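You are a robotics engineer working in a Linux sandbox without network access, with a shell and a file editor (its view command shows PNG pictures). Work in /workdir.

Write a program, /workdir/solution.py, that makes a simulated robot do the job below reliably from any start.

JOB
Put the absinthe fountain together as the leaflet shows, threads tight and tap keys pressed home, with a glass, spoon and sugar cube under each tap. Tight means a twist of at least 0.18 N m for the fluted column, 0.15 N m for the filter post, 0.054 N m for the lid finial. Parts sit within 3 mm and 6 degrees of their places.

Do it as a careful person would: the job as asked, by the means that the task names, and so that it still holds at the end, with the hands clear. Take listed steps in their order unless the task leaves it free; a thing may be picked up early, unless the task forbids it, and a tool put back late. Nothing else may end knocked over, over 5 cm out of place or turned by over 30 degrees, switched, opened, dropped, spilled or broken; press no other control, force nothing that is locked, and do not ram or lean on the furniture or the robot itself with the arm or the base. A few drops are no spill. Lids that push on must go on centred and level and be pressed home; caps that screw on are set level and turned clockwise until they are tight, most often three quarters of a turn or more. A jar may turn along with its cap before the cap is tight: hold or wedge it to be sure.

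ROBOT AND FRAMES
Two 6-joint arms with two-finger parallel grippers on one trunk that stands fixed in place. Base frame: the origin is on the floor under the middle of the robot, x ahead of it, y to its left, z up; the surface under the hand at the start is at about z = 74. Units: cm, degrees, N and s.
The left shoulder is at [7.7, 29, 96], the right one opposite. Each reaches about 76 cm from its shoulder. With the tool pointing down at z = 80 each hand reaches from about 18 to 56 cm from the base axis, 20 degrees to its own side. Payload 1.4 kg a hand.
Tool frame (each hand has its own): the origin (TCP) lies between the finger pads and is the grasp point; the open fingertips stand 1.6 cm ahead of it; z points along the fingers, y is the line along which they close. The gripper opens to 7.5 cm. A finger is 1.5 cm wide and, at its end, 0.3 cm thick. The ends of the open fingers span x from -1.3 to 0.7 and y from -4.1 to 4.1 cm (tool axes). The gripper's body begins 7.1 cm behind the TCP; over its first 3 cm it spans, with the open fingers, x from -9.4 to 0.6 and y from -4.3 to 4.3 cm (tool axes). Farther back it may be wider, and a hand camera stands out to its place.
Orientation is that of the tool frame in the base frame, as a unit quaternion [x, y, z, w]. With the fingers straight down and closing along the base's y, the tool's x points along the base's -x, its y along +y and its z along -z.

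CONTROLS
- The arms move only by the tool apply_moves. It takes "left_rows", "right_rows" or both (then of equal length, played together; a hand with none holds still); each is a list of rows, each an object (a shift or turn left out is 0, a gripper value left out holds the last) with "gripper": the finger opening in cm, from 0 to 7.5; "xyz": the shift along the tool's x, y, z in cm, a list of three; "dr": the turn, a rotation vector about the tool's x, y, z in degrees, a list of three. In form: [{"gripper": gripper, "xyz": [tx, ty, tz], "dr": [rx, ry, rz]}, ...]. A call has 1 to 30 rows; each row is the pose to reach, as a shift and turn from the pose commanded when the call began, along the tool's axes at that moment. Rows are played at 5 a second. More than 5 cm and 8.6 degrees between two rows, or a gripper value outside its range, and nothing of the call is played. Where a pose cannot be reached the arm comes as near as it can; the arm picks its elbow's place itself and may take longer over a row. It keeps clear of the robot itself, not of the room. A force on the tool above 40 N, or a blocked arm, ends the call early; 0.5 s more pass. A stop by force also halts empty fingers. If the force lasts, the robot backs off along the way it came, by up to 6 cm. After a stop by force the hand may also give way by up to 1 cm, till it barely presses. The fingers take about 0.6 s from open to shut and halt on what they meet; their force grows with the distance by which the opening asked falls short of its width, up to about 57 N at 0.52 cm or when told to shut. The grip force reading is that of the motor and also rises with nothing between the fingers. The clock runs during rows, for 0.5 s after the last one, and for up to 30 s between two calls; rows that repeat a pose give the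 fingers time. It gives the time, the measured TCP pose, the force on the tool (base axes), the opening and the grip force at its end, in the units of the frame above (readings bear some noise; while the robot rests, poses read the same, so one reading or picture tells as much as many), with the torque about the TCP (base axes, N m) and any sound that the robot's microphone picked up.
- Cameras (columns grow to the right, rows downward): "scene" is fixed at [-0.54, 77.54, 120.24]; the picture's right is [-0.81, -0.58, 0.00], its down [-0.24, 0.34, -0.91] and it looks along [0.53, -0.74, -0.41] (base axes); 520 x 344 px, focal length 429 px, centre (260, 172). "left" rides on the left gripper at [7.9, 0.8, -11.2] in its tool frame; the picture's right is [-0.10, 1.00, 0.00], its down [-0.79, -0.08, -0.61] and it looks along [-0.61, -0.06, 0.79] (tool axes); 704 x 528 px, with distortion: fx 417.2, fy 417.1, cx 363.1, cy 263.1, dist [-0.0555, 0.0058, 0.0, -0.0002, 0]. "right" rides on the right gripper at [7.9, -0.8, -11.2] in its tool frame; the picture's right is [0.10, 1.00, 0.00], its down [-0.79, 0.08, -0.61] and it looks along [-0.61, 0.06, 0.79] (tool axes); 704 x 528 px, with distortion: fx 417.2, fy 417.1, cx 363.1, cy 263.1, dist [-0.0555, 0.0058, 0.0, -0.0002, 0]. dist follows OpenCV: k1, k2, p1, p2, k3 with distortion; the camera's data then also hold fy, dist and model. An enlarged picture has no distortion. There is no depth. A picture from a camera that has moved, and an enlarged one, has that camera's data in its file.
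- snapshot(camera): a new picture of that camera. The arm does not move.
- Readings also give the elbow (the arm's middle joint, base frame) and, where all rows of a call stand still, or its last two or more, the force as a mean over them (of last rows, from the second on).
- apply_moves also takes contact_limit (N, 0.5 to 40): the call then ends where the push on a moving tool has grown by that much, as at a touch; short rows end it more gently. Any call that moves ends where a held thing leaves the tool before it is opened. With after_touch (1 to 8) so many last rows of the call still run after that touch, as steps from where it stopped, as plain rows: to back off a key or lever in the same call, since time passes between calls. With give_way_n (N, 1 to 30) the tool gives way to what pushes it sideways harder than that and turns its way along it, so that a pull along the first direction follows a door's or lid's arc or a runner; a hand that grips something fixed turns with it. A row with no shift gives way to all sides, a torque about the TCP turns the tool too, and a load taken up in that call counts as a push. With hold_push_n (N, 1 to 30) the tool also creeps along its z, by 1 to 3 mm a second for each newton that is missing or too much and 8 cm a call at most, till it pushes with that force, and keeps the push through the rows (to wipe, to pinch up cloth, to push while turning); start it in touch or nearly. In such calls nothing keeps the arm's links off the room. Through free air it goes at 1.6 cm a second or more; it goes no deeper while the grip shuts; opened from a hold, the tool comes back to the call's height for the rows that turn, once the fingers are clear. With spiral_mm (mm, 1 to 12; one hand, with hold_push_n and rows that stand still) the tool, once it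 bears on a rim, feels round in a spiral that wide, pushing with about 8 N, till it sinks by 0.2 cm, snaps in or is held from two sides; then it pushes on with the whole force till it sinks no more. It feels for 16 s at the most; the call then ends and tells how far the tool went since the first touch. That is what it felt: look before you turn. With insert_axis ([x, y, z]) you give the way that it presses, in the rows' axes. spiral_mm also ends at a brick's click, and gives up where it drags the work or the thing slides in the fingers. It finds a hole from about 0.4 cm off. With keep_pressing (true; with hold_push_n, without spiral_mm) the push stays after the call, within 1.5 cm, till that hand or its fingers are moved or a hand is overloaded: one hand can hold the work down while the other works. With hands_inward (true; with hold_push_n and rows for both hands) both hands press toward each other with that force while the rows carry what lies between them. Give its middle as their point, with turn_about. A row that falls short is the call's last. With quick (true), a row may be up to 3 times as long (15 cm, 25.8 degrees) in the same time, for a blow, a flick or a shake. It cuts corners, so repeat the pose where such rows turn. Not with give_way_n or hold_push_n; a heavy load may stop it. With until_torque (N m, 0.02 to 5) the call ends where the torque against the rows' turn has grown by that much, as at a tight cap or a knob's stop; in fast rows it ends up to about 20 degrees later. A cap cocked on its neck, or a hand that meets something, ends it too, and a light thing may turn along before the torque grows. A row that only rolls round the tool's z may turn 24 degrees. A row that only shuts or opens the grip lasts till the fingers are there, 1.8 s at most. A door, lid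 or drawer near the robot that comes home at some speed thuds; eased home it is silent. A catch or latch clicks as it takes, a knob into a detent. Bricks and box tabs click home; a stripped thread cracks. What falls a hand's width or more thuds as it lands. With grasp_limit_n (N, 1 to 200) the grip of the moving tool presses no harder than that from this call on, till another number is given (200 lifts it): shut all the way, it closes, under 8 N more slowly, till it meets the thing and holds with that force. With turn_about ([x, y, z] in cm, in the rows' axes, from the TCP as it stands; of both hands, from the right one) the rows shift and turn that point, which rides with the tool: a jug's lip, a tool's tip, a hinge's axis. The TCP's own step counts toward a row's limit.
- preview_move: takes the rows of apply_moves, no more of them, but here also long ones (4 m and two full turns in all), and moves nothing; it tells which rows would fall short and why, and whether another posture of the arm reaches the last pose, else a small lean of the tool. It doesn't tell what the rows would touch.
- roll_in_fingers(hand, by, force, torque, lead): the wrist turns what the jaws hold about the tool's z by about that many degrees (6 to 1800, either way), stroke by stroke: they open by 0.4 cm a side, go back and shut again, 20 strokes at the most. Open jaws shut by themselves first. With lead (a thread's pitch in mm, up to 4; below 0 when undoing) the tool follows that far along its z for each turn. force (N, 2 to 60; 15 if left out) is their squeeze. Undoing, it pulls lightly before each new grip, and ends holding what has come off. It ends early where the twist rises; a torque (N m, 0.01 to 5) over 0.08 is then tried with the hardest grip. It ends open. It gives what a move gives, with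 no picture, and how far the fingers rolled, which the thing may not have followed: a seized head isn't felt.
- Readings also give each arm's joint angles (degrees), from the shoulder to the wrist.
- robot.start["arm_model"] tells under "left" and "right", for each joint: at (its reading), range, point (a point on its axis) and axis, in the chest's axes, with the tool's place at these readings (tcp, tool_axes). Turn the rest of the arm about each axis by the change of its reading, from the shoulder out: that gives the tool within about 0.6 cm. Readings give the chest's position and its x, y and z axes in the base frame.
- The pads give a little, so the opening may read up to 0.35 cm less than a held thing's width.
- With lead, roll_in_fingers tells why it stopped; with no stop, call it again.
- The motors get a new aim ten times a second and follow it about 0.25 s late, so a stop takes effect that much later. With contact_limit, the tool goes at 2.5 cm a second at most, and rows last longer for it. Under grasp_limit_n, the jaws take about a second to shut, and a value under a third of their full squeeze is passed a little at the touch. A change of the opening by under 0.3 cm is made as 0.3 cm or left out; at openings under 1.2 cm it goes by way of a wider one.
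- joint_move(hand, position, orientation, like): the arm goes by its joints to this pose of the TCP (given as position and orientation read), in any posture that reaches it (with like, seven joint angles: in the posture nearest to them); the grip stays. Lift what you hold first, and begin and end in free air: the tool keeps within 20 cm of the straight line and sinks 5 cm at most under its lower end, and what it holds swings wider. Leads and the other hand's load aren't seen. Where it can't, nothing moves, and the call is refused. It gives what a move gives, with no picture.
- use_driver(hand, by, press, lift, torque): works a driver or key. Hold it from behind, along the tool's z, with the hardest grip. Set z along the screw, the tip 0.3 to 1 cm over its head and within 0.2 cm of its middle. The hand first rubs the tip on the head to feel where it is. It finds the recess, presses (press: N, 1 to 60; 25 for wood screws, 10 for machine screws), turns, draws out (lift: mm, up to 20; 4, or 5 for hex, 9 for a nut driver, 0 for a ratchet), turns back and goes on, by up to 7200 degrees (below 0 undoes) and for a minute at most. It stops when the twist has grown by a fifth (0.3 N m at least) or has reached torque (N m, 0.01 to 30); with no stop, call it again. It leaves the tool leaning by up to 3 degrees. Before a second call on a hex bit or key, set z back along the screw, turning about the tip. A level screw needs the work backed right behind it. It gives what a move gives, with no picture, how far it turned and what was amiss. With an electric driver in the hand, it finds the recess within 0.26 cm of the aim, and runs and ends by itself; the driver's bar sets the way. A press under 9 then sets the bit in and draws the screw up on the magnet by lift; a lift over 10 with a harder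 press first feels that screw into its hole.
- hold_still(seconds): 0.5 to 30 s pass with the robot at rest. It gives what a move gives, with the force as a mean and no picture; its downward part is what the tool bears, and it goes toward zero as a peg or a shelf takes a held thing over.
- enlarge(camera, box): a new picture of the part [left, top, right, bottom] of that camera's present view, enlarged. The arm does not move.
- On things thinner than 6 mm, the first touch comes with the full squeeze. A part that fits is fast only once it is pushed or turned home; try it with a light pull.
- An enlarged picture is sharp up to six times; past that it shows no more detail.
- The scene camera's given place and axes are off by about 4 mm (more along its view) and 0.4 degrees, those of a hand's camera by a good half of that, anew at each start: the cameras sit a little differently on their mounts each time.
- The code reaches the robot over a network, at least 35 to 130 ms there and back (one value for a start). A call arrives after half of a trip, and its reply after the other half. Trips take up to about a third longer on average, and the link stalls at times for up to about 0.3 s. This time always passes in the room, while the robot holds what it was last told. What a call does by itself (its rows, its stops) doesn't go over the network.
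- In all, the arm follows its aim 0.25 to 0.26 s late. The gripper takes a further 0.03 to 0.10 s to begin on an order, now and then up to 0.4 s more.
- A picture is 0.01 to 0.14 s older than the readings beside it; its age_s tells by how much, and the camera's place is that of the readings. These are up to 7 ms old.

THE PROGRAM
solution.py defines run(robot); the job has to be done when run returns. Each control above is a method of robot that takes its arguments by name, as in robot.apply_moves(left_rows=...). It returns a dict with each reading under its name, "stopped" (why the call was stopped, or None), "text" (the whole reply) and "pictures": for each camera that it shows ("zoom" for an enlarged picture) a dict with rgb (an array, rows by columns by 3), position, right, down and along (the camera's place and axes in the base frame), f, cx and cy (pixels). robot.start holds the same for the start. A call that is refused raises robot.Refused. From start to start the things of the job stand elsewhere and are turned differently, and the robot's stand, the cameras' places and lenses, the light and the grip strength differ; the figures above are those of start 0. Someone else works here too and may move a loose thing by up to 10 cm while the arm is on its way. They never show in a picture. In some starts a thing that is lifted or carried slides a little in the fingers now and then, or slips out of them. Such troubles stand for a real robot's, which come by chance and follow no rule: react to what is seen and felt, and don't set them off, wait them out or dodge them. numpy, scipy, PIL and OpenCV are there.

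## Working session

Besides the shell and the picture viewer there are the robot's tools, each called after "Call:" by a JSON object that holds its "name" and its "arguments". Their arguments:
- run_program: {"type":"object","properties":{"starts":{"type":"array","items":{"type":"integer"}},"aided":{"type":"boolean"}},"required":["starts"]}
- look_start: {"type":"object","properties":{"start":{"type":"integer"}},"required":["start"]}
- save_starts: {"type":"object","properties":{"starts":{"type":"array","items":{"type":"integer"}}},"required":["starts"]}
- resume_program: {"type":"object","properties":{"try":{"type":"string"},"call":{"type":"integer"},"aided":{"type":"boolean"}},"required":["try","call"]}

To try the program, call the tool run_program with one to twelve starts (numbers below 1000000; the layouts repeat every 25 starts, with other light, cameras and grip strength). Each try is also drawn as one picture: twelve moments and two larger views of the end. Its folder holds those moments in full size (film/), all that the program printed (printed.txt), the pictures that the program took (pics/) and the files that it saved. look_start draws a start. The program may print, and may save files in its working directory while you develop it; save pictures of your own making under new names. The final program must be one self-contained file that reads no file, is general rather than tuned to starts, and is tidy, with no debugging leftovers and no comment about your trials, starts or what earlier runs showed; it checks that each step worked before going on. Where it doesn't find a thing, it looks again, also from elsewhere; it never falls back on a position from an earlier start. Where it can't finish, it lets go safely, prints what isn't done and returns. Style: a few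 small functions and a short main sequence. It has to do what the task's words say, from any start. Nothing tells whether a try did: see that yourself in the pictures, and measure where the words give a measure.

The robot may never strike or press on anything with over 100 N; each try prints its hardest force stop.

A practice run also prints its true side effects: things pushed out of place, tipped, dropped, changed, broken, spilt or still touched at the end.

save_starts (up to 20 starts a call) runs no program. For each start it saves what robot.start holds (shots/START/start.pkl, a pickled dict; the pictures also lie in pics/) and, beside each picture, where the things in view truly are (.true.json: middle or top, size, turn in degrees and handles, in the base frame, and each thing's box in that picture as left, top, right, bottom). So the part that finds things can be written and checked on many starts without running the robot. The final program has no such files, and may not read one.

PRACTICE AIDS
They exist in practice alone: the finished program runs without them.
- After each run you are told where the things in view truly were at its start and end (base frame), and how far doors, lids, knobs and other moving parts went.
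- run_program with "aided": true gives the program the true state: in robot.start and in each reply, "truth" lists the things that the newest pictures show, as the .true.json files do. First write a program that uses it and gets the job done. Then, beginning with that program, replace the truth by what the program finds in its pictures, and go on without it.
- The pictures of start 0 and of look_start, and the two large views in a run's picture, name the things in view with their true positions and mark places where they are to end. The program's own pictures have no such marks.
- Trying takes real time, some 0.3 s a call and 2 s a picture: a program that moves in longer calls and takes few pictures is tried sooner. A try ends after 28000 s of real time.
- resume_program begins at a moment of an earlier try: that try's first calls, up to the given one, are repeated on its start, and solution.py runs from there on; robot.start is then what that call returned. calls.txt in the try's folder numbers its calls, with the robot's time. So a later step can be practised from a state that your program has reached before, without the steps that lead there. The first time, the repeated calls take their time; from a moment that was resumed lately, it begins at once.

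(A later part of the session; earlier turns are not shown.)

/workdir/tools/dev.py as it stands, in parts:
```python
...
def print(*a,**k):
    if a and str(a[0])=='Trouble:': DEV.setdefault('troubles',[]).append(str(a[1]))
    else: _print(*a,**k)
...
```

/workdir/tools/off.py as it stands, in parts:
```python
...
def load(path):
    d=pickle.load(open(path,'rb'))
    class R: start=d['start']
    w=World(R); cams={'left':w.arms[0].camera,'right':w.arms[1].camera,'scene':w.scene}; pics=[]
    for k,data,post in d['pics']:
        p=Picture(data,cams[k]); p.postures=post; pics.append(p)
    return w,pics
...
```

```bash
cd /workdir; cat src/h_find.py
```

```text
# ---------------------------------------------------------------- finding the things

CELL = 0.2
AREA = np.array([[12.0, -62.0], [90.0, 56.0]])


def table_grid(area, cell, z):
    """The middles of the cells that cover an area of the table, at a height over it."""
    x, y = np.meshgrid(*(np.arange(a, b, cell) for a, b in area.T), indexing="ij")
    return np.stack([x, y, np.full_like(x, TABLE + z)], -1)


def sample(picture, image, points):
    """An image's values where points of the room show in the picture, and whether they show there."""
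    seen = apply(inv(picture.pose), points)
    at = picture.project(seen).astype(np.float32)
    shown = (seen[..., 2] > 3) & (cv2.remap(picture.free, at, None, cv2.INTER_NEAREST) > 0)
    return cv2.remap(image, at, None, cv2.INTER_LINEAR), shown


def largest(mask):
    count, labels, stats, _ = cv2.connectedComponentsWithStats(mask.astype(np.uint8))
    return labels == (1 + np.argmax(stats[1:, cv2.CC_STAT_AREA]) if count > 1 else -1)


def marble(picture):
    """The largest green patch."""
    r, g, b = cv2.blur(picture.rgb, (3, 3)).astype(np.float32).transpose(2, 0, 1) + 4
    green = ((g > 1.1 * r) & (g > 1.04 * b) & (g * g > 1.22 * r * b)).astype(np.uint8)
    patch = largest(cv2.morphologyEx(green, cv2.MORPH_OPEN, np.ones((5, 5))))
    out = np.zeros(green.shape, np.float32)
    if patch.sum() > 1500:
        cv2.fillConvexPoly(out, cv2.convexHull(np.argwhere(patch)[:, ::-1]), 1)
    return out


def find_plinth(world, pictures):
    """Finds the plinth by its colour, and lets its outline give a first idea of the arms' errors."""
    cells, masks = table_grid(AREA, 1, 1.6), [marble(p) for p in pictures]
    green, shown = np.swapaxes([sample(p, m, cells) for p, m in zip(pictures, masks)], 0, 1)
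    share = (green * shown).sum(0) / (shown.sum(0) + 2)
    patch = cells[largest(share > 0.45 * share.max())][:, :2]
    if len(patch) < 100:
        raise Failed("found no plinth")
    yaw = heading(np.linalg.eigh(np.cov(patch.T))[1][:, 1])
    plinth = Body(world.belief, "plinth", pose((*patch.mean(0), TABLE), (0, 0, yaw % 180)), [0, 0, 6, 3, 3, 0])
    outline = Shape(box((-15, 15), (-5.5, 5.5), (0, 1.6), 0.5, sharp=False), step=2)
    for picture, mask in sorted(zip(pictures, masks), key=lambda x: -x[1].sum() * x[0].pose[2, 3] ** 2):
        if mask.any():
            world.recall(picture.postures)
            picture.find_slopes(mask, 2)
            world.measure(picture, plinth, shape=outline, least=0.25)
            picture.slopes = None
    return plinth


def edge_field(image):
    """How clear an edge is at each place, as a vector at twice its normal's angle."""
    gx, gy = (cv2.Sobel(image, cv2.CV_32F, *d) for d in ((0, 1), (1, 0)))
    xx, yy, xy = (np.einsum("ijk,ijk->ij", a, b) for a, b in ((gx, gx), (gy, gy), (gx, gy)))
    return np.dstack([xx - yy, 2 * xy]) / (xx + yy + 0.25)[..., None]


def ramp(value, low, high):
    return np.clip((value - low) / (high - low), 0, 1)


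def rest_pose(kind, tilt=0, height=0):
    """A thing tilted by that much, with its middle over the origin and its lowest point at that height."""
    T = pose(turn=(tilt, 0, 0))
    middle = apply(T, SHAPES[kind].middle) * bool(tilt)
    return pose((-middle[0], -middle[1], height - apply(T, SHAPES[kind].cloud)[:, 2].min())) @ T


class TopView:
    """What several pictures agree on, as seen from above at some height over the table."""

    LEVELS = np.array([0.2, 0.8, 1.4, 2.0, 3.0, 4.2, 9.0, 10.5, 12.4])

    def __init__(self, pictures, area):
        self.pictures, self.area, self.layers = pictures, area, {}
        self.cells = table_grid(area, CELL, 0)[..., :2]
        self.images = [cv2.GaussianBlur(np.log(p.rgb + np.float32(25)), (0, 0), 0.8) - p.camera.grey for p in pictures]
        r, g, b = self.gather(0.9, lambda image: image).transpose(2, 0, 1)
        self.colours = {"warm": ramp(g - b, 0.06, 0.22) * ramp(r - g, 0.5, 0.3) * ramp(r - g, -0.05, 0.04),
                        "green": ramp(g - r, 0.1, 0.4), "red": ramp(r - g, 0.3, 0.6),
                        "white": ramp(np.minimum(r, b) - 0.5 * abs(r - b), 0.05, 0.3),
                        "grey": ramp(abs(g) / 5 + abs(r - g) + abs(g - b), 0.16, 0.1)}

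    def gather(self, z, feature):
        """The weighted mean over the pictures of some feature of their views of a level plane."""
        cells = table_grid(self.area, CELL, z)
        total = np.zeros_like(feature(np.zeros(cells.shape, np.float32)))
        weights = np.full(cells.shape[:2], 0.2, np.float32)
        for picture, image in zip(self.pictures, self.images):
            eye = picture.pose[:3, 3]
            part = tuple(slice(*np.clip((eye[k] + np.array([-52, 52]) - self.area[0, k]) / CELL, 0, None).astype(int))
                         for k in (0, 1))
            if min(cells[part].shape[:2]) > 2:
                values, shown = sample(picture, image, cells[part])
                far = np.linalg.norm(cells[part] - eye, axis=-1)
                weight = np.float32(shown * np.minimum(1, 42 / far) ** 2 * ramp((eye[2] - TABLE - z) / far, 0.35, 0.65))
                total[part] += feature(values) * weight[..., None]
                weights[part] += weight
        return total / weights[..., None]

    def table(self):
        """The cells in the rectangle round the bare table top."""
        bare = largest(cv2.erode(self.colours["grey"], np.ones((5, 5))) > 0.3)
        return np.outer(*(cv2.dilate(np.uint8(bare.any(k)), np.ones((21, 1))) for k in (1, 0))) > 0

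    def edges(self, z):
        level = self.LEVELS[np.argmin(abs(self.LEVELS - z))]
        if level not in self.layers:
            self.layers[level] = cv2.split(cv2.GaussianBlur(self.gather(level, edge_field), (0, 0), 0.6))
        return self.layers[level]

    def match(self, shape, rest, colour, yaws):
        """For each cell: how well the shape fits there, and at which yaw."""
        points, runs = shape.edges(apply(inv(rest), 500 * UP))
        points, runs = apply(rest, points), runs @ rest[:3, :3].T
        level = (abs(runs[:, 2]) < 0.5) & (abs(points[:, 2:] - self.LEVELS).min(1) < 0.45)
        some = RNG.permutation(np.flatnonzero(level))[:90]
        inner, outer = footprint(apply(rest, shape.cloud))
        best, turn = np.full(self.cells.shape[:2], -9, np.float32), np.zeros(self.cells.shape[:2])
        for yaw in yaws:
            score = np.zeros_like(best)
            for point, run in zip(apply(spin(yaw), points[some]), runs[some]):
                angle = np.radians(2 * (heading(run) + yaw + 90))
                for field, share in zip(self.edges(point[2]), (np.cos(angle), np.sin(angle))):
                    add_shifted(score, field, point, share / len(some))
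            for group, sign in ((inner, 0.5), (outer, -0.5)) if colour else ():
                for point in apply(spin(yaw), group):
                    add_shifted(score, self.colours[colour], point, sign / len(group))
            turn[score > best] = yaw
            best = np.maximum(best, score)
        return best, turn


def add_shifted(total, field, offset, share):
    """Adds to each cell a share of the field's value at that offset from it."""
    steps = [int(round(d / CELL)) for d in offset[:2]]
    here, there = (tuple(slice(max(0, s * d), max(0, n + min(0, s * d))) for d, n in zip(steps, total.shape)) for s in (-1, 1))
    total[here] += np.float32(share) * field[there]


def footprint(cloud):
    """Some points of the table under a cloud's low part, and some just beside it."""
    cloud = cloud[cloud[:, 2] < 5, :2]
    spots = RNG.uniform(cloud.min(0) - 1.2, cloud.max(0) + 1.2, (1500, 2))
    gaps, spots = cKDTree(cloud).query(spots)[0], np.pad(spots, ((0, 0), (0, 1)))
    return spots[gaps < 0.2][:30], spots[(gaps > 0.55) & (gaps < 1.2)][:30]


# How each kind of thing looks from above: its colour, its yaws, and the tilts and heights at which it rests.
LOOKS = {
    "plinth": ("green", range(30, 151, 2), [(0, 0)]),
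    "leaflet": ("white", range(-24, 25, 3), [(0, 0)]), "rack": ("warm", range(0, 360, 6), [(0, 0)]),
    "rest": (None, [], []), "stand": (None, [], []), "spoon": (None, range(0, 360, 5), [(0, 1.5), (0, 0)]),
    "crosspiece": (None, range(0, 180, 3), [(0, 0)]), "gasket": ("red", [0], [(0, 1.4), (0, 0)]),
    "knop": ("green", range(190, 360, 20), [(0, 0)]), "sugar": ("white", range(0, 90, 15), [(0, 0)]),
    "bowl": (None, range(0, 360, 10), [(0, 0)]), "glass": (None, [0], [(0, 0)]), "saucer": (None, [0], [(0, 0)]),
    "lid": (None, [0], [(0, 0)]), "foot": (None, [0], [(0, 0)]), "post": ("warm", range(0, 360, 10), [(91, 0)]),
    "finial": ("warm", range(0, 360, 20), [(103, 0)]), "key": ("warm", range(0, 360, 15), [(104, 0)]),
    "column": (None, range(0, 360, 6), [(0, 1.8), (0, 0), (90, 0)]),
}
# The tilts at which parts come to rest when they have fallen over.
FALLEN = {"crosspiece": (90, 180, 270), "knop": (90,), "bowl": (97,), "column": (72, 81, 99)}
# The things, in the order in which they are sought. Those in one group look alike.
GROUPS = [["leaflet"], ["rack"], ["spoon"] * 2, ["rest"], ["gasket"], ["stand"], ["knop"], ["crosspiece"], ["post"], ["bowl"],
          ["saucer"] * 2, ["sugar"] * 2, ["glass"] * 2, ["finial", "key", "key"], ["foot"], ["lid"], ["column"]]
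# Things that are also sought by another that they lie on or under.
HINTS = {"rest": ("spoon", [(0, 2.7, -1.5), (0, -2.7, -1.5)]), "stand": ("gasket", [(0, 0, -1.4)]),
         "column": ("rack", [(7.3, 0, 1.8), (-7.3, 0, 1.8)])}
LOOSE = np.array([0.5, 0.5, 8, 0.5, 0.5, 0.05])


def spread_of(kind, T):
    """How uncertain a resting thing's pose is, when it has just been found."""
    return LOOSE + (lean(T) > 30) * np.array([4, 4, 3, 0, 0, 0.6] if kind == "column" else [3, 3, 3, 0, 0, 0.08])


def lineage(thing):
    """A thing and all that it rides on."""
    return [thing] + (lineage(thing.parent) if thing.parent else [])


def points_of(thing):
    return apply(thing.pose, thing.shape.cloud[::len(thing.shape.cloud) // 150 + 1])


def best_views(pictures, shape, T, count):
    """The pictures that show most of a shape from nearest by."""
    points = apply(T, shape.cloud[::len(shape.cloud) // 40 + 1])
    worth = {p: sample(p, p.free, points[None])[1].mean() ** 2 / norm(p.pose[:3, 3] - points.mean(0)) for p in pictures}
    return [p for p in sorted(pictures, key=worth.get, reverse=True)[:count] if worth[p] > 0.4 * max(worth.values())]


def likeness(pictures, kind, T, others):
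    """How well a kind of thing at about T, among other things, fits the pictures."""
    shape = SHAPES[kind]
    A = adjoint(pose(shape.middle) @ moved(inv(T), 0))
    cov, scores = A @ np.diag(np.square(spread_of(kind, T) * 0.7)) @ A.T, []
    for p in best_views(pictures, shape, T, 3):
        blockers = [(t.shape, inv(p.pose) @ t.pose) for t in others]
        scores.append(Fit(p, shape, inv(p.pose) @ T, cov, blockers, rounds=2).score)
    return sum(scores) / (len(scores) + 0.2)


def candidates(view, kind, allowed, count, fallen):
    """The likeliest poses of a kind of thing, each with its score."""
    (colour, yaws, rests), out = LOOKS[kind], []
    for tilt, height in rests + [(tilt, 0) for tilt in FALLEN.get(kind, ()) if fallen]:
        rest = rest_pose(kind, tilt, height)
        scores, turns = view.match(SHAPES[kind], rest, colour, [0] if SHAPES[kind].round and not tilt else yaws)
        scores[~allowed] = -9
        least = 0.55 * scores.max()
        for rank in range(count + 1):
            cell = np.unravel_index(np.argmax(scores), scores.shape)
            if scores[cell] < least and rank >= count:
                break
            for yaw in range(0, 360, 30) if kind in ("key", "finial") else [0]:
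                out.append((scores[cell], pose((*view.cells[cell], TABLE), (0, 0, turns[cell] + yaw)) @ rest))
            scores[np.linalg.norm(view.cells - view.cells[cell], axis=-1) < 2.5] = -9
    return out


def free_cells(view, things):
    """The cells that none of the things stands on."""
    taken = np.zeros(view.cells.shape[:2], np.uint8)
    for thing in things:
        points = apply(thing.pose, thing.shape.cloud)
        outline = cv2.convexHull(((points[:, 1::-1] - view.area[0, ::-1]) / CELL).astype(np.int32))
        cv2.fillConvexPoly(taken, outline, 1)
    return cv2.dilate(taken, np.ones((3, 3))) == 0


def seek(world, view, kinds, allowed, lost=None):
    """The likely places of some things, as (kind, pose, likeness): the best first, and no two at one spot."""
    others = [t for t in world.things if lost not in lineage(t) and t.kind != {"spoon": "rest", "gasket": "stand"}.get(kinds[0])]
    allowed = allowed & free_cells(view, others)
    options = [(score, kind, T) for kind in set(kinds) for score, T in candidates(view, kind, allowed, len(kinds), lost)]
    clue, offsets = HINTS.get(kinds[0], (None, []))
    options += [(0.2, kinds[0], t.pose @ pose(p)) for t in world.things if t.kind == clue for p in offsets]
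    rated = [(likeness(view.pictures, kind, T, others), score, kind, T) for score, kind, T in options]
    spots, wanted = [], list(kinds) * (3 if lost else 1)
    for fit, score, kind, T in sorted(rated, key=lambda x: -x[0] - 0.5 * x[1]):
        middle = apply(T, SHAPES[kind].middle)
        if kind in wanted and all(norm(middle - spot) > 2 for spot in spots):
            wanted.remove(kind)
            spots.append(middle)
            yield kind, T, fit


def refine(world, pictures, things, count=5):
    """Measures things in the pictures that show them best."""
    views = {thing: best_views(pictures, thing.shape, thing.pose, count) for thing in things}
    for picture in pictures:
        world.recall(picture.postures)
        for thing in things:
            if picture in views[thing]:
                world.measure(picture, thing, 0.4)
    world.recall([arm.state for arm in world.arms])


def table_top(things):
    """The part of the table that the things stand on."""
    spots = np.concatenate([apply(t.pose, t.shape.cloud[::9]) * (1, 1, 0) for t in things])
    return Hull(np.r_[spots, spots + 200 * UP], 50)


def take_stock(world, pictures):
    """Finds all the things in the survey's pictures, and by them the errors of the arms and cameras."""
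    for picture in pictures:
        world.place(picture)
    plinth = world.plinth = find_plinth(world, pictures)
    world.things.append(plinth)
    refine(world, pictures, [plinth], len(pictures))
    cells = table_grid(plinth.position[:2] + [[-20], [20]], 1, 0)
    for picture in pictures:
        world.place(picture)
    for arm in world.arms:
        samples = [sample(p, p.rgb, cells) for p in pictures if p.camera is arm.camera]
        arm.camera.grey = np.log(np.median(np.concatenate([rgb[shown] for rgb, shown in samples]), 0) + 25).astype(np.float32)
    view = TopView(pictures, AREA)
    table = view.table()
    for kinds in GROUPS:
        allowed = table & (view.cells[..., 0] > plinth.position[0]) if kinds == ["leaflet"] else table
        for kind, T, fit in list(seek(world, view, kinds, allowed)):
            thing = Body(world.belief, kind, T, np.zeros(6))
            thing.put(None, T, spread_of(kind, T))
            thing.doubtful = fit < 0.36
            world.things.append(thing)
    refine(world, pictures, world.things[1:])
    world.top = table_top(world.things)
    world.look([world.scene], [plinth], points_of(plinth))


def is_there(world, thing):
    """Whether a thing is seen to be where it is believed to be, in enlarged pictures from two new sides."""
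    cameras = world.circle_round([thing], thing.centre, 2)
    scores = [world.look([camera], [thing], points_of(thing))[thing] for camera in cameras]
    return max(scores, default=0) > SEEN + 0.07 * (not thing.shape.clear)


def has_stayed(world, thing):
    """Whether a large thing is seen not to have shifted any way, from where the cameras are."""
    pictures = filter(None, (world.close_up(camera, points_of(thing)) for camera in world.cameras))
    fits = [world.measure(picture, thing, 0.45) for picture in pictures]
    return np.mean([fit.least for fit in fits if fit.score] or [0]) > SEEN


def search(world, thing, near):
    """Seeks a thing round the place where it was last known, or else all over the table. Gives whether it is found."""
    spot, reach = ground(thing.shape, thing.pose)[:3, 3], 11 + thing.shape.radius
    room = np.concatenate([spot + circle(r, z, n=12) for r in (5, 0.8 * reach) for z in (0, thing.shape.middle[2] * 2)])
    pictures = (list(filter(None, (world.close_up(camera, room) for camera in world.circle_round([thing], spot, 5))))
                if near else world.survey(1))
    for picture in pictures:
        world.place(picture)
    view = TopView(pictures, spot[:2] + np.array([[-1], [1]]) * (reach + 2) if near else AREA)
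    others = cKDTree([t.centre for t in world.things if t.kind in HOLDS and thing not in lineage(t)])
    for _, T, _ in seek(world, view, [thing.kind], near or view.table(), thing) if pictures else ():
        thing.put(None, T, spread_of(thing.kind, T))
        refine(world, pictures, [thing])
        if is_there(world, thing) and others.query(thing.centre)[0] > 1.2:
            return True
    return False


def find_again(world, thing):
    """Finds a thing that is not where it was believed to be."""
    with world.aloft():
        if not (thing.parent and is_there(world, thing) or any(search(world, thing, near) for near in (True, False, False))):
            raise Failed(f"can't find the {thing.kind}")
```

```bash
cd /workdir; L=runs/044_start4/log.txt; n=$(grep -m1 "passed its limit" $L | awk -F'[][]' '{print $2}'); echo $n; awk -F'[][]' -v a=$((n-12)) -v b=$((n+8)) '$2>=a && $2<=b' $L | grep -v TRUTH | cut -c1-170; echo; awk -F'[][]' '$2>=1106 && $2<=1122' $L | grep -v TRUTH | cut -c1-150; grep TRUTH $L | grep slotted | tail -2
```

```text
403
[391] feel_round 0.55 got 1.59 lateral [ 0.02 -0.63]
[392] slide left miss [ 0.44 -0.42  0.09] 1.3deg (0.25, 0) F[ 2.3 -1.8 -0.2]
[392] lower to 1.50 () got 1.60 lateral [ 0.13 -0.61]
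[393] slide left miss [ 0.5  -0.37  0.92] 2.0deg (0.4, 0.7) F[ 0.4 -1.2  4.9]
[393] lower to 0.00 (0.7, 0.4) got 0.94 lateral [ 0.21 -0.61]
[394] slide left miss [ 0.43 -0.39  0.89] 1.9deg (0.4, 2) F[ 2.  -0.7  5.4]
[394] lower to 0.00 (2, 0.4) got 0.91 lateral [ 0.14 -0.58]
[395] slide left miss [ 0.4  -0.37  0.52] 1.8deg (0.4, 4) F[-0.6 -0.5  4.4]
[395] lower to 0.00 (4, 0.4) got 0.54 lateral [ 0.13 -0.55]
[396] slide left miss [ 0.05 -0.1   0.23] 0.3deg (0.4,) F[ 0.1  0.2 -0.6]
[396] carry FAILED the gasket does not go in
[396] MISHAP the gasket does not go in ['attempt', 'mount', 'mount', 'carry', 'deliver', 'insert']
[397]   see scene plinth 0.68/0.66 n=316 shift [0.01 0.01 0.02] turn 0.0
[398] travel right to [ 24. -42. 103.] miss [0.05 0.07 0.11] 0.3deg
[399] travel left to [33.76 18.46 76.66] miss [-0.02 -0.01  0.08] 0.3deg
[400] slide left miss [ 0.02 -0.02  0.59] 0.2deg (1.0,) F[-2.6  1.6 12.7]
[401] slide left miss [-0.01 -0.    0.49] 1.4deg (1.0,) F[-5.1  4.4 17.8]
[402] slide left miss [0.04 0.1  0.44] 1.4deg (1.0,) F[-6.3  9.7 23.5]
[403] TEXT stopped in row 7 (left hand): the force on the tool passed its limit at 45 N (the readings are from after the stop); the commanded pose is now the measured one
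[404] slide FAILED stopped in row 7 (left hand): the force on the tool passed its limit at 45 N (the readings are from after the stop); the commanded pose is now the meas
[405]   see scene plinth 0.69/0.66 n=316 shift [0.   0.01 0.05] turn 0.0
[406]   see left plinth 0.60/0.43 n=92 shift [-0.12  0.08  0.02] turn 0.1
[407] travel left to [39.52 32.2  76.66] miss [ 0.28  0.04 -0.83] 1.4deg
[408] slide left miss [ 0.22 -0.03  0.53] 1.1deg (1.0,) F[-4.   0.6  8.9]
[409] slide left miss [ 0.24 -0.05  0.47] 0.9deg (1.0,) F[-5.5  2.5 10.8]
[410] slide left miss [0.24 0.01 0.41] 0.8deg (1.0,) F[-6.9  3.2 17.9]
[411] slide left miss [ 0.18 -0.05  0.96] 1.1deg (0.2,) F[-11.    4.3  28.9]

[1106]   see left glass 0.69/0.70 n=119 shift [0.02 0.01 0.06] turn 0.2
[1106]   see left spoon 0.66/0.46 n=206 shift [-0.01  0.02 -0.  ] turn 0.6
[1106] carry spoon off [-0.28 -0.13  0.15  0.03 -0.09 -0.02]
[1107] CHECKPOINT spoon
[1107] next_move spoon right fit pitch 63 merit -3.5 to goal
[1107] detour need 2.0 3
[1109] travel right to [ 24. -42. 103.] miss [0.06 0.14 0.1 ] 0.5deg
[1110] travel left to [33.18  5.44 92.54] miss [0.07 0.   0.19] 0.3deg
[1112] travel right to [ 19.8  -37.68  79.93] miss [ 0.1  -0.2   0.07] 0.4deg
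[1113]   see right spoon 0.69/0.63 n=177 shift [0.08 0.04 0.07] turn 0.6
[1114]   see left spoon 0.68/0.66 n=206 shift [0.07 0.03 0.04] turn 0.3
[1115] slide right miss [ 0.01 -0.08  0.  ] 0.2deg (1.0,) F[-0.4 -0.5  1.1]
[1116]   see right spoon 0.69/0.68 n=195 shift [ 0.03 -0.   -0.  ] turn 0.2
[1117] slide right miss [-0.04  0.03 -0.06] 0.3deg (1.0,) F[-0.1  0.5  2.7]
[1118] TEXT stopped in row 1 (right hand): the held thing left the tool; the commanded pose is now the measured one
[1119] grip FAILED a thing slipped from the fingers
[1120] grip right (0,) -> 0.00 20.8N
[1120] carry FAILED missed the spoon
[1120] MISHAP missed the spoon ['attempt', 'mount', 'mount', 'carry', 'pick', 'pick']
[1122] grip right (3.3,) -> 3.29 0.1N
[1185]   TRUTH slotted spoon [20.2, -30.5, 75.6] -120.0 0 [75.5, 75.7]
[1185]   TRUTH slotted spoon [36.3, 7.1, 86.0] -180.0 0 [85.9, 86.1]
```

```bash
cd /workdir; L=runs/044_start4/log.txt; awk -F'[][]' '$2>=292 && $2<=345' $L | grep -v -E "TRUTH|slide" | cut -c1-130; grep TRUTH $L | grep gasket | head -3; awk -F'[][]' '$2>=411 && $2<=445' $L | grep -v -E "TRUTH|slide" | cut -c1-130 | head -30
```

```text
[292] CHECKPOINT crosspiece
[292] next_move gasket left fit pitch 51 merit -0.7 to goal
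[294] travel right to [ 32.94 -21.81 102.32] miss [ 0.23 -0.06  0.19] 0.9deg
[295] travel left to [27.86 -9.91 80.2 ] miss [-0.16  0.04  0.17] 0.1deg
[296]   see left gasket 0.86/0.86 n=96 shift [-0.01  0.02 -0.11] turn 0.0
[298]   see left gasket 0.85/0.84 n=96 shift [ 0.07  0.02 -0.06] turn 0.1
[300] grip left (0, 6) -> 3.54 5.0N
[301] grip left (0,) -> 3.54 5.0N
[303]   see left gasket 0.83/0.76 n=91 shift [ 0.14  0.03 -0.05] turn 0.1
[303] weight gasket 0.05 in hand off [ 0.41  0.43  0.15 -0.09  0.22 -0.02]
[304] travel left to [38.34 -2.99 99.  ] miss [ 0.08  0.15 -0.26] 0.7deg
[305]   see left column 0.63/0.61 n=36 shift [ 0.06 -0.01  0.01] turn 0.1
[305]   see left gasket 0.81/0.73 n=91 shift [ 0.   -0.    0.02] turn 0.1
[306]   see right column 0.73/0.69 n=33 shift [-0.05 -0.04 -0.05] turn 0.1
[306]   see right gasket 0.80/0.80 n=68 shift [-0.03 -0.04 -0.02] turn 0.1
[307]   see scene column 0.58/0.51 n=34 shift [-0.   -0.01 -0.05] turn 0.0
[307]   see scene gasket 0.72/0.72 n=69 shift [-0.02 -0.03  0.04] turn 0.1
[313]   see left column 0.56/0.47 n=15 shift [-0.01  0.   -0.  ] turn 0.0
[313]   see left gasket 0.81/0.75 n=91 shift [-0.    0.   -0.01] turn 0.0
[314]   see right column 0.62/0.42 n=18 shift [ 0. -0.  0.] turn 0.0
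[314]   see right gasket 0.79/0.79 n=68 shift [-0.03 -0.03 -0.02] turn 0.0
[314] align [-0.01 -0.01 -0.16 -0.   -0.02 -0.08]
[315] lower to 1.50 () got 1.81 lateral [ 0.07 -0.16]
[316] lower to 0.00 (0.7, 0.4) got 0.93 lateral [ 0.08 -0.27]
[317] lower to 0.00 (2, 0.4) got 0.89 lateral [ 0.08 -0.25]
[318] lower to 0.00 (4, 0.4) got 0.80 lateral [ 0.02 -0.25]
[319] feel_round 0.30 got 1.00 lateral [ 0.07 -0.26]
[320] lower to 1.50 () got 1.51 lateral [ 0.1  -0.29]
[321] lower to 0.00 (0.7, 0.4) got 0.92 lateral [ 0.14 -0.27]
[322] lower to 0.00 (2, 0.4) got 0.87 lateral [ 0.04 -0.28]
[323] lower to 0.00 (4, 0.4) got 0.80 lateral [ 0.04 -0.24]
[324] feel_round 0.55 got 0.97 lateral [ 0.11 -0.28]
[325] lower to 1.50 () got 1.61 lateral [ 0.01 -0.29]
[326] lower to 0.00 (0.7, 0.4) got 0.70 lateral [ 0.18 -0.41]
[327] lower to 0.00 (2, 0.4) got 0.65 lateral [ 0.17 -0.39]
[328] lower to 0.00 (4, 0.4) got 0.60 lateral [ 0.09 -0.36]
[330]   see left column 0.73/0.65 n=18 shift [0.03 0.01 0.02] turn 0.0
[330]   see left gasket 0.59/0.41 n=84 shift [ 0.    0.55 -0.52] turn 2.5
[331]   see right column 0.66/0.60 n=34 shift [0.01 0.01 0.01] turn 0.0
[331]   see right gasket 0.22/0.13 n=52 shift [-0.32 -0.19 -0.14] turn 0.3
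[332]   see scene column 0.51/0.46 n=34 shift [ 0.   -0.01 -0.05] turn 0.0
[332]   see scene gasket 0.15/0.11 n=57 shift [0.04 0.22 0.06] turn 0.4
[336]   see left column 0.61/0.51 n=15 shift [-0.01  0.    0.  ] turn 0.0
[336]   see left gasket 0.50/0.43 n=84 shift [ 0.01  0.01 -0.03] turn 0.1
[337]   see right column 0.45/0.37 n=14 shift [-0.01 -0.   -0.  ] turn 0.0
[337]   see right gasket 0.14/0.08 n=43 shift [-0.08  0.05 -0.01] turn 0.1
[337] align [-0.01  0.    0.06  0.02  0.02  0.07]
[338] lower to 1.50 () got 1.97 lateral [ 0.04 -0.09]
[339] feel_round 0.30 got 1.80 lateral [ 0.01 -0.16]
[340] lower to 1.50 () got 1.66 lateral [-0.   -0.17]
[341] lower to 0.00 (0.7, 0.4) got 1.12 lateral [ 0.07 -0.18]
[342] lower to 0.00 (2, 0.4) got 1.08 lateral [ 0.07 -0.2 ]
[343] lower to 0.00 (4, 0.4) got 0.98 lateral [ 0.05 -0.18]
[344] feel_round 0.55 got 1.15 lateral [ 0.06 -0.22]
[345] lower to 1.50 () got 1.56 lateral [ 0.05 -0.22]
[396]   TRUTH rubber gasket [38.8, -2.9, 97.3] -88.0 46 [95.3, 99.3]
[644]   TRUTH rubber gasket [39.1, -3.0, 93.4] -124.0 0 [93.2, 93.7]
[837]   TRUTH rubber gasket [39.1, -3.0, 93.4] -126.0 0 [93.2, 93.7]
[413] grip left (4.33,) -> 4.32 0.0N
[415]   see left gasket 0.86/0.85 n=87 shift [ 0.09 -0.5  -1.63] turn 0.2
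[415] next_move gasket left fit pitch 60 merit -0.5 to goal
[416] travel right to [ 38.   -14.92 100.65] miss [0.1  0.06 0.08] 0.3deg
[417] travel left to [36.52 32.44 79.2 ] miss [-0.17  0.04 -0.14] 0.2deg
[418]   see left gasket 0.84/0.81 n=102 shift [ 0.04  0.02 -0.12] turn 0.0
[419]   see right gasket 0.00/0.00 n=0 shift [0. 0. 0.] turn 0.0
[421]   see left gasket 0.84/0.80 n=102 shift [ 0.   -0.01 -0.06] turn 0.1
[424] grip left (0, 6) -> 3.32 9.1N
[425] grip left (0,) -> 3.32 9.6N
[427]   see left gasket 0.80/0.75 n=83 shift [ 0.08 -0.01  0.19] turn 1.0
[427] weight gasket -0.17 in hand off [ 0.76  0.04 -0.   -0.04  0.01 -0.26]
[428] travel left to [38.5  -2.9  99.35] miss [ 0.1   0.13 -0.1 ] 0.3deg
[429]   see left column 0.67/0.66 n=38 shift [-0.01  0.01 -0.  ] turn 0.0
[429]   see left gasket 0.80/0.75 n=84 shift [ 0.   -0.03  0.21] turn 0.1
[430]   see right column 0.58/0.56 n=33 shift [ 0.01 -0.01  0.  ] turn 0.0
[430]   see right gasket 0.79/0.68 n=79 shift [0.12 0.07 0.19] turn 0.7
[435]   see left column 0.70/0.63 n=12 shift [ 0.05 -0.    0.  ] turn 0.1
[435]   see left gasket 0.77/0.70 n=83 shift [ 0.   -0.01  0.07] turn 0.0
[436]   see right column 0.67/0.63 n=28 shift [-0.01 -0.03 -0.04] turn 0.1
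[436]   see right gasket 0.82/0.78 n=77 shift [0.04 0.02 0.09] turn 0.3
[438]   see left column 0.00/0.63 n=11 shift [-0.01  0.01  0.  ] turn 0.0
[438]   see left gasket 0.77/0.69 n=83 shift [ 0.   -0.01  0.07] turn 0.0
[439]   see right column 0.69/0.64 n=26 shift [-0.   -0.03 -0.03] turn 0.0
[439]   see right gasket 0.79/0.72 n=76 shift [-0.01  0.    0.04] turn 0.2
[439] align [-0.02 -0.02  0.06 -0.02  0.04 -0.  ]
[440] lower to 1.50 () got 1.47 lateral [-0.07  0.07]
[441] lower to 0.00 (0.7, 0.4) got -0.06 lateral [-0.03 -0.01]
[443] grip left (4.3,) -> 4.32 0.0N
[445]   see left column 0.71/0.68 n=32 shift [-0.05  0.01 -0.01] turn 0.1
```

```bash
cd /workdir; export OMP_NUM_THREADS=1; grep -E "seek|is_there|stock" runs/044_start15/log.txt | cut -c1-200 | head -30; grep TRUTH runs/044_start15/log.txt | head -3; ls runs/044_start15/pics | grep png | head -30 | paste -sd' '; python3 - <<'E'
import json,glob
for f in glob.glob('/workdir/shots/15/pics/*scene*.true.json')+glob.glob('/workdir/shots/15/*.true.json')[:0]:
    d=json.load(open(f)); d=d['things'] if isinstance(d,dict) else d
    for t in d:
        if any(k in t['name'] for k in('column','lid','rack')): print(t)
E
```

```text
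[49] seek rest [ 24.9 -32.2  74. ] 0.35 20
[49] seek key [50.38 12.18 75.01] 0.33 20
[49] seek key [31.18 22.98 75.01] 0.29 20
[49] seek column [ 66.71 -14.05  75.4 ] 0.29 20
[55] is_there key True [50.16 12.21 75.  ]
[60] is_there key True [30.85 22.77 75.  ]
[65] is_there column False [ 66.71 -14.05  75.4 ]
[75] seek column [ 65.9  -32.51  75.4 ] 0.24 5
[79] is_there column False [ 66.27 -32.75  76.12]
[79] seek column [ 66.6  -23.96  75.4 ] 0.24 5
[83] is_there column False [ 66.6  -23.96  75.4 ]
[83] seek column [ 65.68 -10.62  77.07] 0.22 5
[87] is_there column False [ 65.68 -10.62  77.07]
[130] seek column [ 66.71 -21.85  75.4 ] 0.27 20
[134] is_there column False [ 66.71 -21.85  75.4 ]
[134] seek column [ 66.51 -24.65  75.4 ] 0.27 20
[138] is_there column False [ 66.51 -24.65  75.4 ]
[138] seek column [ 66.4  -23.5   75.38] 0.28 20
[142] is_there column False [ 66.4  -23.5   75.38]
[184] seek column [ 66.71 -23.65  75.4 ] 0.28 20
[188] is_there column False [ 66.71 -23.65  75.4 ]
[188] seek column [ 66.91 -12.25  75.4 ] 0.26 20
[192] is_there column False [ 66.91 -12.25  75.4 ]
[192] seek column [ 65.79 -21.31  77.07] 0.25 20
[196] is_there column False [ 65.79 -21.31  77.07]
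000_left.png 000_right.png 000_scene.png 010_left.png 012_left.png 015_left.png 017_left.png 020_left.png 022_left.png 025_left.png 027_left.png 031_left.png 034_left.png 038_right.png 040_right.png 043_right.png 045_right.png 048_right.png 050_right.png 053_right.png 055_right.png 059_right.png 062_right.png 063_zoom.png 068_zoom.png 070_zoom.png 074_zoom.png 077_zoom.png 081_zoom.png 083_zoom.png
{'name': 'domed lid', 'centre': [42.5, 24.0, 76.2], 'size': [9.3, 9.3, 4.4], 'yaw': -89.0, 'tilt': 0, 'foot_top_z': [74.0, 78.4], 'box': [164, 152, 197, 172]}
{'name': 'fluted column', 'centre': [36.0, 26.7, 76.5], 'size': [2.8, 2.8, 17.6], 'yaw': -87.0, 'tilt': 94, 'foot_top_z': [74.5, 78.5], 'box': [122, 154, 185, 167]}
```

```bash
cd /workdir; export OMP_NUM_THREADS=1; python3 tools/mont.py /tmp/m.png 2 1 runs/044_start15/pics/020_left.png runs/044_start15/pics/027_left.png runs/044_start15/pics/031_left.png runs/044_start15/pics/034_left.png; cat src/b_shapes.py | sed -n 1,216p
```

```text
# ---------------------------------------------------------------- solid models

def along(a, b, step):
    """Points spread over the line from a to b."""
    n = max(1, int(round(norm(np.subtract(b, a)) / step)))
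    return np.asarray(a, float) + np.outer((np.arange(n) + 0.5) / n, np.subtract(b, a))


def circle(r, z=0.0, x=0.0, y=0.0, n=40):
    a = np.linspace(0, 2 * np.pi, n + 1)
    return np.c_[x + r * np.cos(a), y + r * np.sin(a), np.full(n + 1, z)]


class Lathe:
    """A turned solid. Its outline (r, z) runs from the bottom outward, up and back in."""

    def __init__(self, outline, at=None, step=0.2):
        self.at, self.step = np.eye(4) if at is None else at, step
        self.outline = rz = np.array(outline, float)
        run = np.diff(rz, axis=0)
        self.normals = unit(np.c_[run[:, 1], -run[:, 0]])
        faces = np.r_[self.normals[:1], self.normals, self.normals[-1:]]
        rings = []
        for (r, z), a, b in zip(rz, faces, faces[1:]):
            if r > 0.1:
                out = circle(1, n=int(np.clip(6.3 * r / step, 14, 80)))[:-1]
                rings.append(np.c_[out * r + z * UP, np.cross(UP, out), out * a[0] + a[1] * UP,
                                   out * b[0] + b[1] * UP, np.full(len(out), a @ b < 0.8)])
        self.creases = np.concatenate(rings)
        sides = [(along(a, b, step), n, unit(b - a)) for a, b, n in zip(rz, rz[1:], self.normals) if abs(n[0]) > 0.3]
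        self.sides = np.concatenate([np.c_[p, np.tile(np.r_[n, t], (len(p), 1))] for p, n, t in sides])

    def limbs(self, eye):
        """Where the round sides turn away from the eye: points, directions, normals."""
        r, z, nr, nz, tr, tz = self.sides.T
        c = (nr * r - nz * (eye[2] - z)) / (nr * (norm(eye[:2]) + 1e-6))
        out = []
        for sign in (1, -1):
            a = np.arctan2(eye[1], eye[0]) + sign * np.arccos(np.clip(c, -1, 1))
            x, y = np.cos(a), np.sin(a)
            out.append(np.c_[r * x, r * y, z, tr * x, tr * y, tz, nr * x, nr * y, nz][abs(c) < 1])
        return np.concatenate(out)

    def hides(self, points, eye):
        """How many of its walls lie between each point and the eye."""
        d = eye - points
        (r0, z0), (r1, z1) = self.outline[:-1].T, self.outline[1:].T
        px, py, pz, dx, dy, dz = np.c_[points, d].T[:, :, None]
        dz1 = np.where(abs(z1 - z0) < 1e-4, 1e-4, z1 - z0)
        u0, du = (pz - z0) / dz1, dz / dz1
        ra, rb = r0 + (r1 - r0) * u0, (r1 - r0) * du
        a, b, c = dx * dx + dy * dy - rb * rb, px * dx + py * dy - ra * rb, px * px + py * py - ra * ra
        root = b * b - a * c
        t = (-b + np.sqrt(abs(root)) * np.array([1, -1])[:, None, None]) / (a + 1e-12)
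        return ((root > 0) & (t > 0) & (t < 1) & (abs(u0 + t * du - 0.5) <= 0.5)).sum((0, 2))

    def surface(self, step):
        rz = np.concatenate([along(a, b, step) for a, b in zip(self.outline, self.outline[1:])] + [self.outline])
        return np.concatenate([circle(r, z, n=int(6.3 * r / step) + 4) for r, z in rz])


class Hull:
    """A convex solid round some corners. Without `sharp`, only its outline shows."""

    def __init__(self, corners, step=0.2, sharp=True):
        self.at, self.hull = np.eye(4), ConvexHull(np.array(corners, float))
        self.planes = np.unique(self.hull.equations.round(6), axis=0)
        creases = []
        for i, face in enumerate(self.hull.simplices):
            for k, j in enumerate(self.hull.neighbors[i]):
                n, m = self.hull.equations[[i, j], :3]
                if j > i and n @ m < 0.9999:
                    a, b = self.hull.points[np.delete(face, k)]
                    p = along(a, b, step)
                    creases.append(np.c_[p, np.tile(np.r_[unit(b - a), n, m, sharp and n @ m < 0.6], (len(p), 1))])
        self.creases = np.concatenate(creases)

    def limbs(self, eye):
        return np.zeros((0, 9))

    def gap(self, points):
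        """About how far the points lie outside."""
        return (points @ self.planes[:, :3].T + self.planes[:, 3]).max(-1)

    def hides(self, points, eye):
        here, there = (x @ self.planes[:, :3].T + self.planes[:, 3] for x in (points, eye))
        t = here / (here - there + 1e-12)
        enter, leave = np.where(here > there, t, 0).max(1), np.where(here < there, t, 1).min(1)
        return (np.maximum(enter, 0) < np.minimum(leave, 1))

    def surface(self, step):
        out = []
        for a, b, c in self.hull.points[self.hull.simplices]:
            n = int(max(norm(a - b), norm(a - c), norm(b - c)) / step) + 1
            u, v = np.mgrid[:n + 1, :n + 1].reshape(2, -1) / n
            out.append((a + np.outer(u, b - a) + np.outer(v, c - a))[u + v < 1.001])
        return np.concatenate(out)


class Mark:
    """A line drawn on a face that looks along normal."""

    def __init__(self, line, normal=UP, step=0.2):
        self.at, line = np.eye(4), np.array(line, float)
        runs = [(along(a, b, step), unit(b - a)) for a, b in zip(line, line[1:])]
        self.creases = np.concatenate([np.c_[p, np.tile(np.r_[t, normal, normal, 1], (len(p), 1))] for p, t in runs])

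    def limbs(self, eye):
        return np.zeros((0, 9))

    def hides(self, points, eye):
        return np.zeros(len(points), bool)

    def surface(self, step):
        return self.creases[:, :3]


def box(x, y, z, step=0.2, sharp=True):
    return Hull(list(itertools.product(x, y, z)), step, sharp)


def thinned(points, step):
    return points[np.unique((points / step).round(), axis=0, return_index=True)[1]]


class Shape:
    """Several solids that make up one thing. Pieces in `bulk` take up room but show no edges."""

    def __init__(self, *pieces, bulk=(), clear=False, step=0.5):
        self.pieces, self.solids, self.clear = pieces, pieces + tuple(bulk), clear
        self.round = len(self.solids) == 1 and isinstance(self.solids[0], Lathe)
        self.cloud = thinned(np.concatenate([apply(s.at, s.surface(step)) for s in self.solids]), step * 0.8)
        self.middle = (self.cloud.min(0) + self.cloud.max(0)) / 2
        self.radius = np.linalg.norm(self.cloud - self.middle, axis=1).max()

    def hides(self, points, eye):
        """Which points it hides from the eye (both in its own axes). Glass shows what is in it, but distorts what is behind."""
        hidden = np.zeros(len(points), bool)
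        rays = unit(points - eye)
        near = np.linalg.norm(np.cross(self.middle - eye, rays), axis=1) < self.radius + 0.3
        for s in self.solids if near.any() else ():
            hidden[near] |= s.hides(apply(inv(s.at), points[near]), apply(inv(s.at), eye)) > self.clear
        return hidden

    def edges(self, eye):
        """The edge points that the eye sees, and the edges' directions there."""
        out = []
        for s in self.pieces:
            local, c = apply(inv(s.at), eye), s.creases
            a, b = (((local - c[:, :3]) * c[:, k:k + 3]).sum(1) > 0 for k in (6, 9))
            keep = (a != b) | ((c[:, 12] > 0) & (a | self.clear))
            e = np.r_[np.c_[c[:, :6], unit(c[:, 6:9] + c[:, 9:12])][keep], s.limbs(local)]
            out.append(np.c_[apply(s.at, e[:, :3]), e[:, 3:6] @ s.at[:3, :3].T, e[:, 6:] @ s.at[:3, :3].T])
        e = np.concatenate(out)
        e = e if self.clear else e[~self.hides(e[:, :3] + 0.04 * e[:, 6:], eye)]
        return e[:, :3], e[:, 3:6]


def spoon_shape():
    half = [(-4.6, 0), (-3.15, 1.12), (-0.4, 1.65), (0.4, 1.65), (3.15, 1.12), (4.2, 0.45), (9.5, 0.67), (10.15, 0.2)]
    rim = [(x, y, 0.2) for x, y in half] + [(x, -y, 0.2) for x, y in half[::-1]]
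    slots = [Mark([(s * x + d, -w, 0.2), (s * x + d, w, 0.2)], step=0.4)
             for x, w in ((0.5, 1.0), (1.5, 0.9), (2.4, 0.6)) for s in (1, -1) for d in (0.1, -0.1)]
    blade = Hull([(x, s * y, z) for x, y in half[:6] for s in (1, -1) for z in (0, 0.15)])
    return Shape(Mark(rim), *slots, bulk=[blade, box((4.2, 10), (-0.45, 0.45), (0, 0.15))])


def crosspiece_shape():
    tap = [(0, 0.1), (0.25, 0.1), (0.3, 0.96), (0.86, 1.4), (0.86, 3), (0.43, 3), (0.43, 1.6), (0, 1.6)]
    hub = [(0.46, 0), (1.7, 0), (1.7, 2.88), (1.58, 3), (0.46, 3), (0.46, 0)]
    arms = [Lathe([(0.38, 1.8), (0.38, 9.1)], pose((0, 0, 2.05), (0, 90 * s, 0)), 0.35) for s in (1, -1)]
    return Shape(Lathe(hub), Lathe(tap, pose((10, 0, 0))), Lathe(tap, pose((-10, 0, 0))), *arms)


def key_shape():
    paddle = [np.multiply(signs, (1.15, 0.3, 0.75) - 0.13 * inward) + 2.25 * UP
              for signs in itertools.product((1, -1), repeat=3) for inward in 1 - np.eye(3)]
    return Shape(Lathe([(0, 0), (0.27, 0), (0.4, 0.22), (0.4, 1.2), (0.7, 1.2), (0.7, 1.5), (0, 1.5)], step=0.12),
                 Hull(paddle, 0.12, sharp=False), step=0.4)


SHAPES = {
    "plinth": Shape(box((-15, 15), (-5.5, 5.5), (0, 1.6), 0.5), Mark(circle(3, 1.6, 10), step=0.5),
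                    Mark(circle(3, 1.6, -10), step=0.5), Lathe([(0.39, 1.6), (0.39, 4.9), (0.3, 5), (0, 5)]), step=0.8),
    "foot": Shape(Lathe([(0.46, 0), (2.9, 0), (2.9, 0.3), (2, 0.5), (1.3, 1.1), (1.3, 2.2), (0.46, 2.2), (0.46, 0)])),
    "column": Shape(Lathe([(0, 0), (1.4, 0), (1.4, 0.6), (1.15, 0.93), (1.15, 10.2), (1.4, 10.2), (1.4, 10.8), (0.39, 10.8),
                           (0.39, 17.45), (0.28, 17.6), (0, 17.6)], step=0.25)),
    "knop": Shape(Lathe([(0.46, 0), (1.2, 0), (1.5, 0.17), (1.6, 0.45), (1.6, 1.1), (1.5, 1.38), (1.15, 1.56), (0.46, 1.6),
                         (0.46, 0)])),
    "crosspiece": crosspiece_shape(),
    "gasket": Shape(Lathe([(0.46, 0), (1.8, 0), (1.8, 0.5), (0.46, 0.5), (0.46, 0)])),
    "stand": Shape(Lathe([(0, 0), (1.5, 0), (1.5, 0.5), (0.8, 0.5), (0.8, 1.4), (0.35, 1.4), (0.35, 2.2), (0, 2.2)])),
    "bowl": Shape(Lathe([(2.4, 0), (3.5, 0.45), (4.25, 1.3), (4.95, 4), (4.9, 4.8), (4.5, 8.2), (4.5, 9), (4.2, 9), (4.2, 8.9)],
                        step=0.35), clear=True),
    "post": Shape(Lathe([(0.44, 1), (0.44, 0), (1.2, 0), (1.2, 0.4), (0.85, 0.6), (0.85, 5.9), (1.3, 6.1), (1.3, 7.59),
                         (1.19, 7.7), (0, 7.7)])),
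    "lid": Shape(Lathe([(0, 0), (4.05, 0), (4.05, 0.6), (4.65, 0.6), (4.65, 0.75), (3.2, 1.55), (0.9, 2.2), (0.9, 3.4),
                        (0.3, 3.4), (0.3, 4.3), (0.2, 4.4), (0, 4.4)], step=0.25)),
    "finial": Shape(Lathe([(0.35, 1), (0.35, 0), (1, 0), (1.11, 0.1), (1.11, 1.1), (0.66, 1.36), (0.76, 1.6), (0.87, 1.92),
                           (0.79, 2.3), (0.55, 2.7), (0, 3.2)], step=0.12)),
    "key": key_shape(),
    "saucer": Shape(Lathe([(0, 0), (2.9, 0), (2.9, 1.4), (2.65, 1.4), (2.65, 0.3), (0, 0.3)], step=0.3)),
    "glass": Shape(Lathe([(2.42, 0), (2.42, 0.15), (0.95, 0.5), (0.72, 0.65), (0.6, 0.9), (0.6, 1.9), (0.75, 2.2), (1.15, 2.62),
                          (1.55, 3.15), (1.64, 3.5), (1.56, 4.05), (1.36, 4.55), (1.37, 4.75), (2.4, 6.3), (3.06, 10.5),
                          (2.93, 10.5), (2.93, 10.4)], step=0.3), clear=True),
    "spoon": spoon_shape(),
    "sugar": Shape(box((-0.8, 0.8), (-0.8, 0.8), (0, 1.5), 0.12)),
    "rack": Shape(box((-9.5, 9.5), (-2.5, 2.5), (0, 1.8), 0.4), Mark(circle(0.46, 1.8, 3.5, n=14)),
                  Mark(circle(0.46, 1.8, 7.5, n=14)),
                  bulk=[Lathe([(0.35, 1.8), (0.35, 2.8), (0, 2.8)], pose((x, 0, 0))) for x in (-2.2, -7.3)], step=0.7),
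    "rest": Shape(box((-4.75, 4.75), (-4.75, 4.75), (0, 0.6), 0.4),
                  *[box((x - 0.38, x + 0.38), (-4.75, 4.75), (0.6, 1.5), 0.4) for x in (-3.15, 3.15)], step=0.7),
    "leaflet": Shape(Hull([(x, y, z) for x, z in ((0, 0), (14.85, 25.7), (15.3, 25.5), (15.3, 0)) for y in (-21, 21)], 1), step=1.2),
}
```

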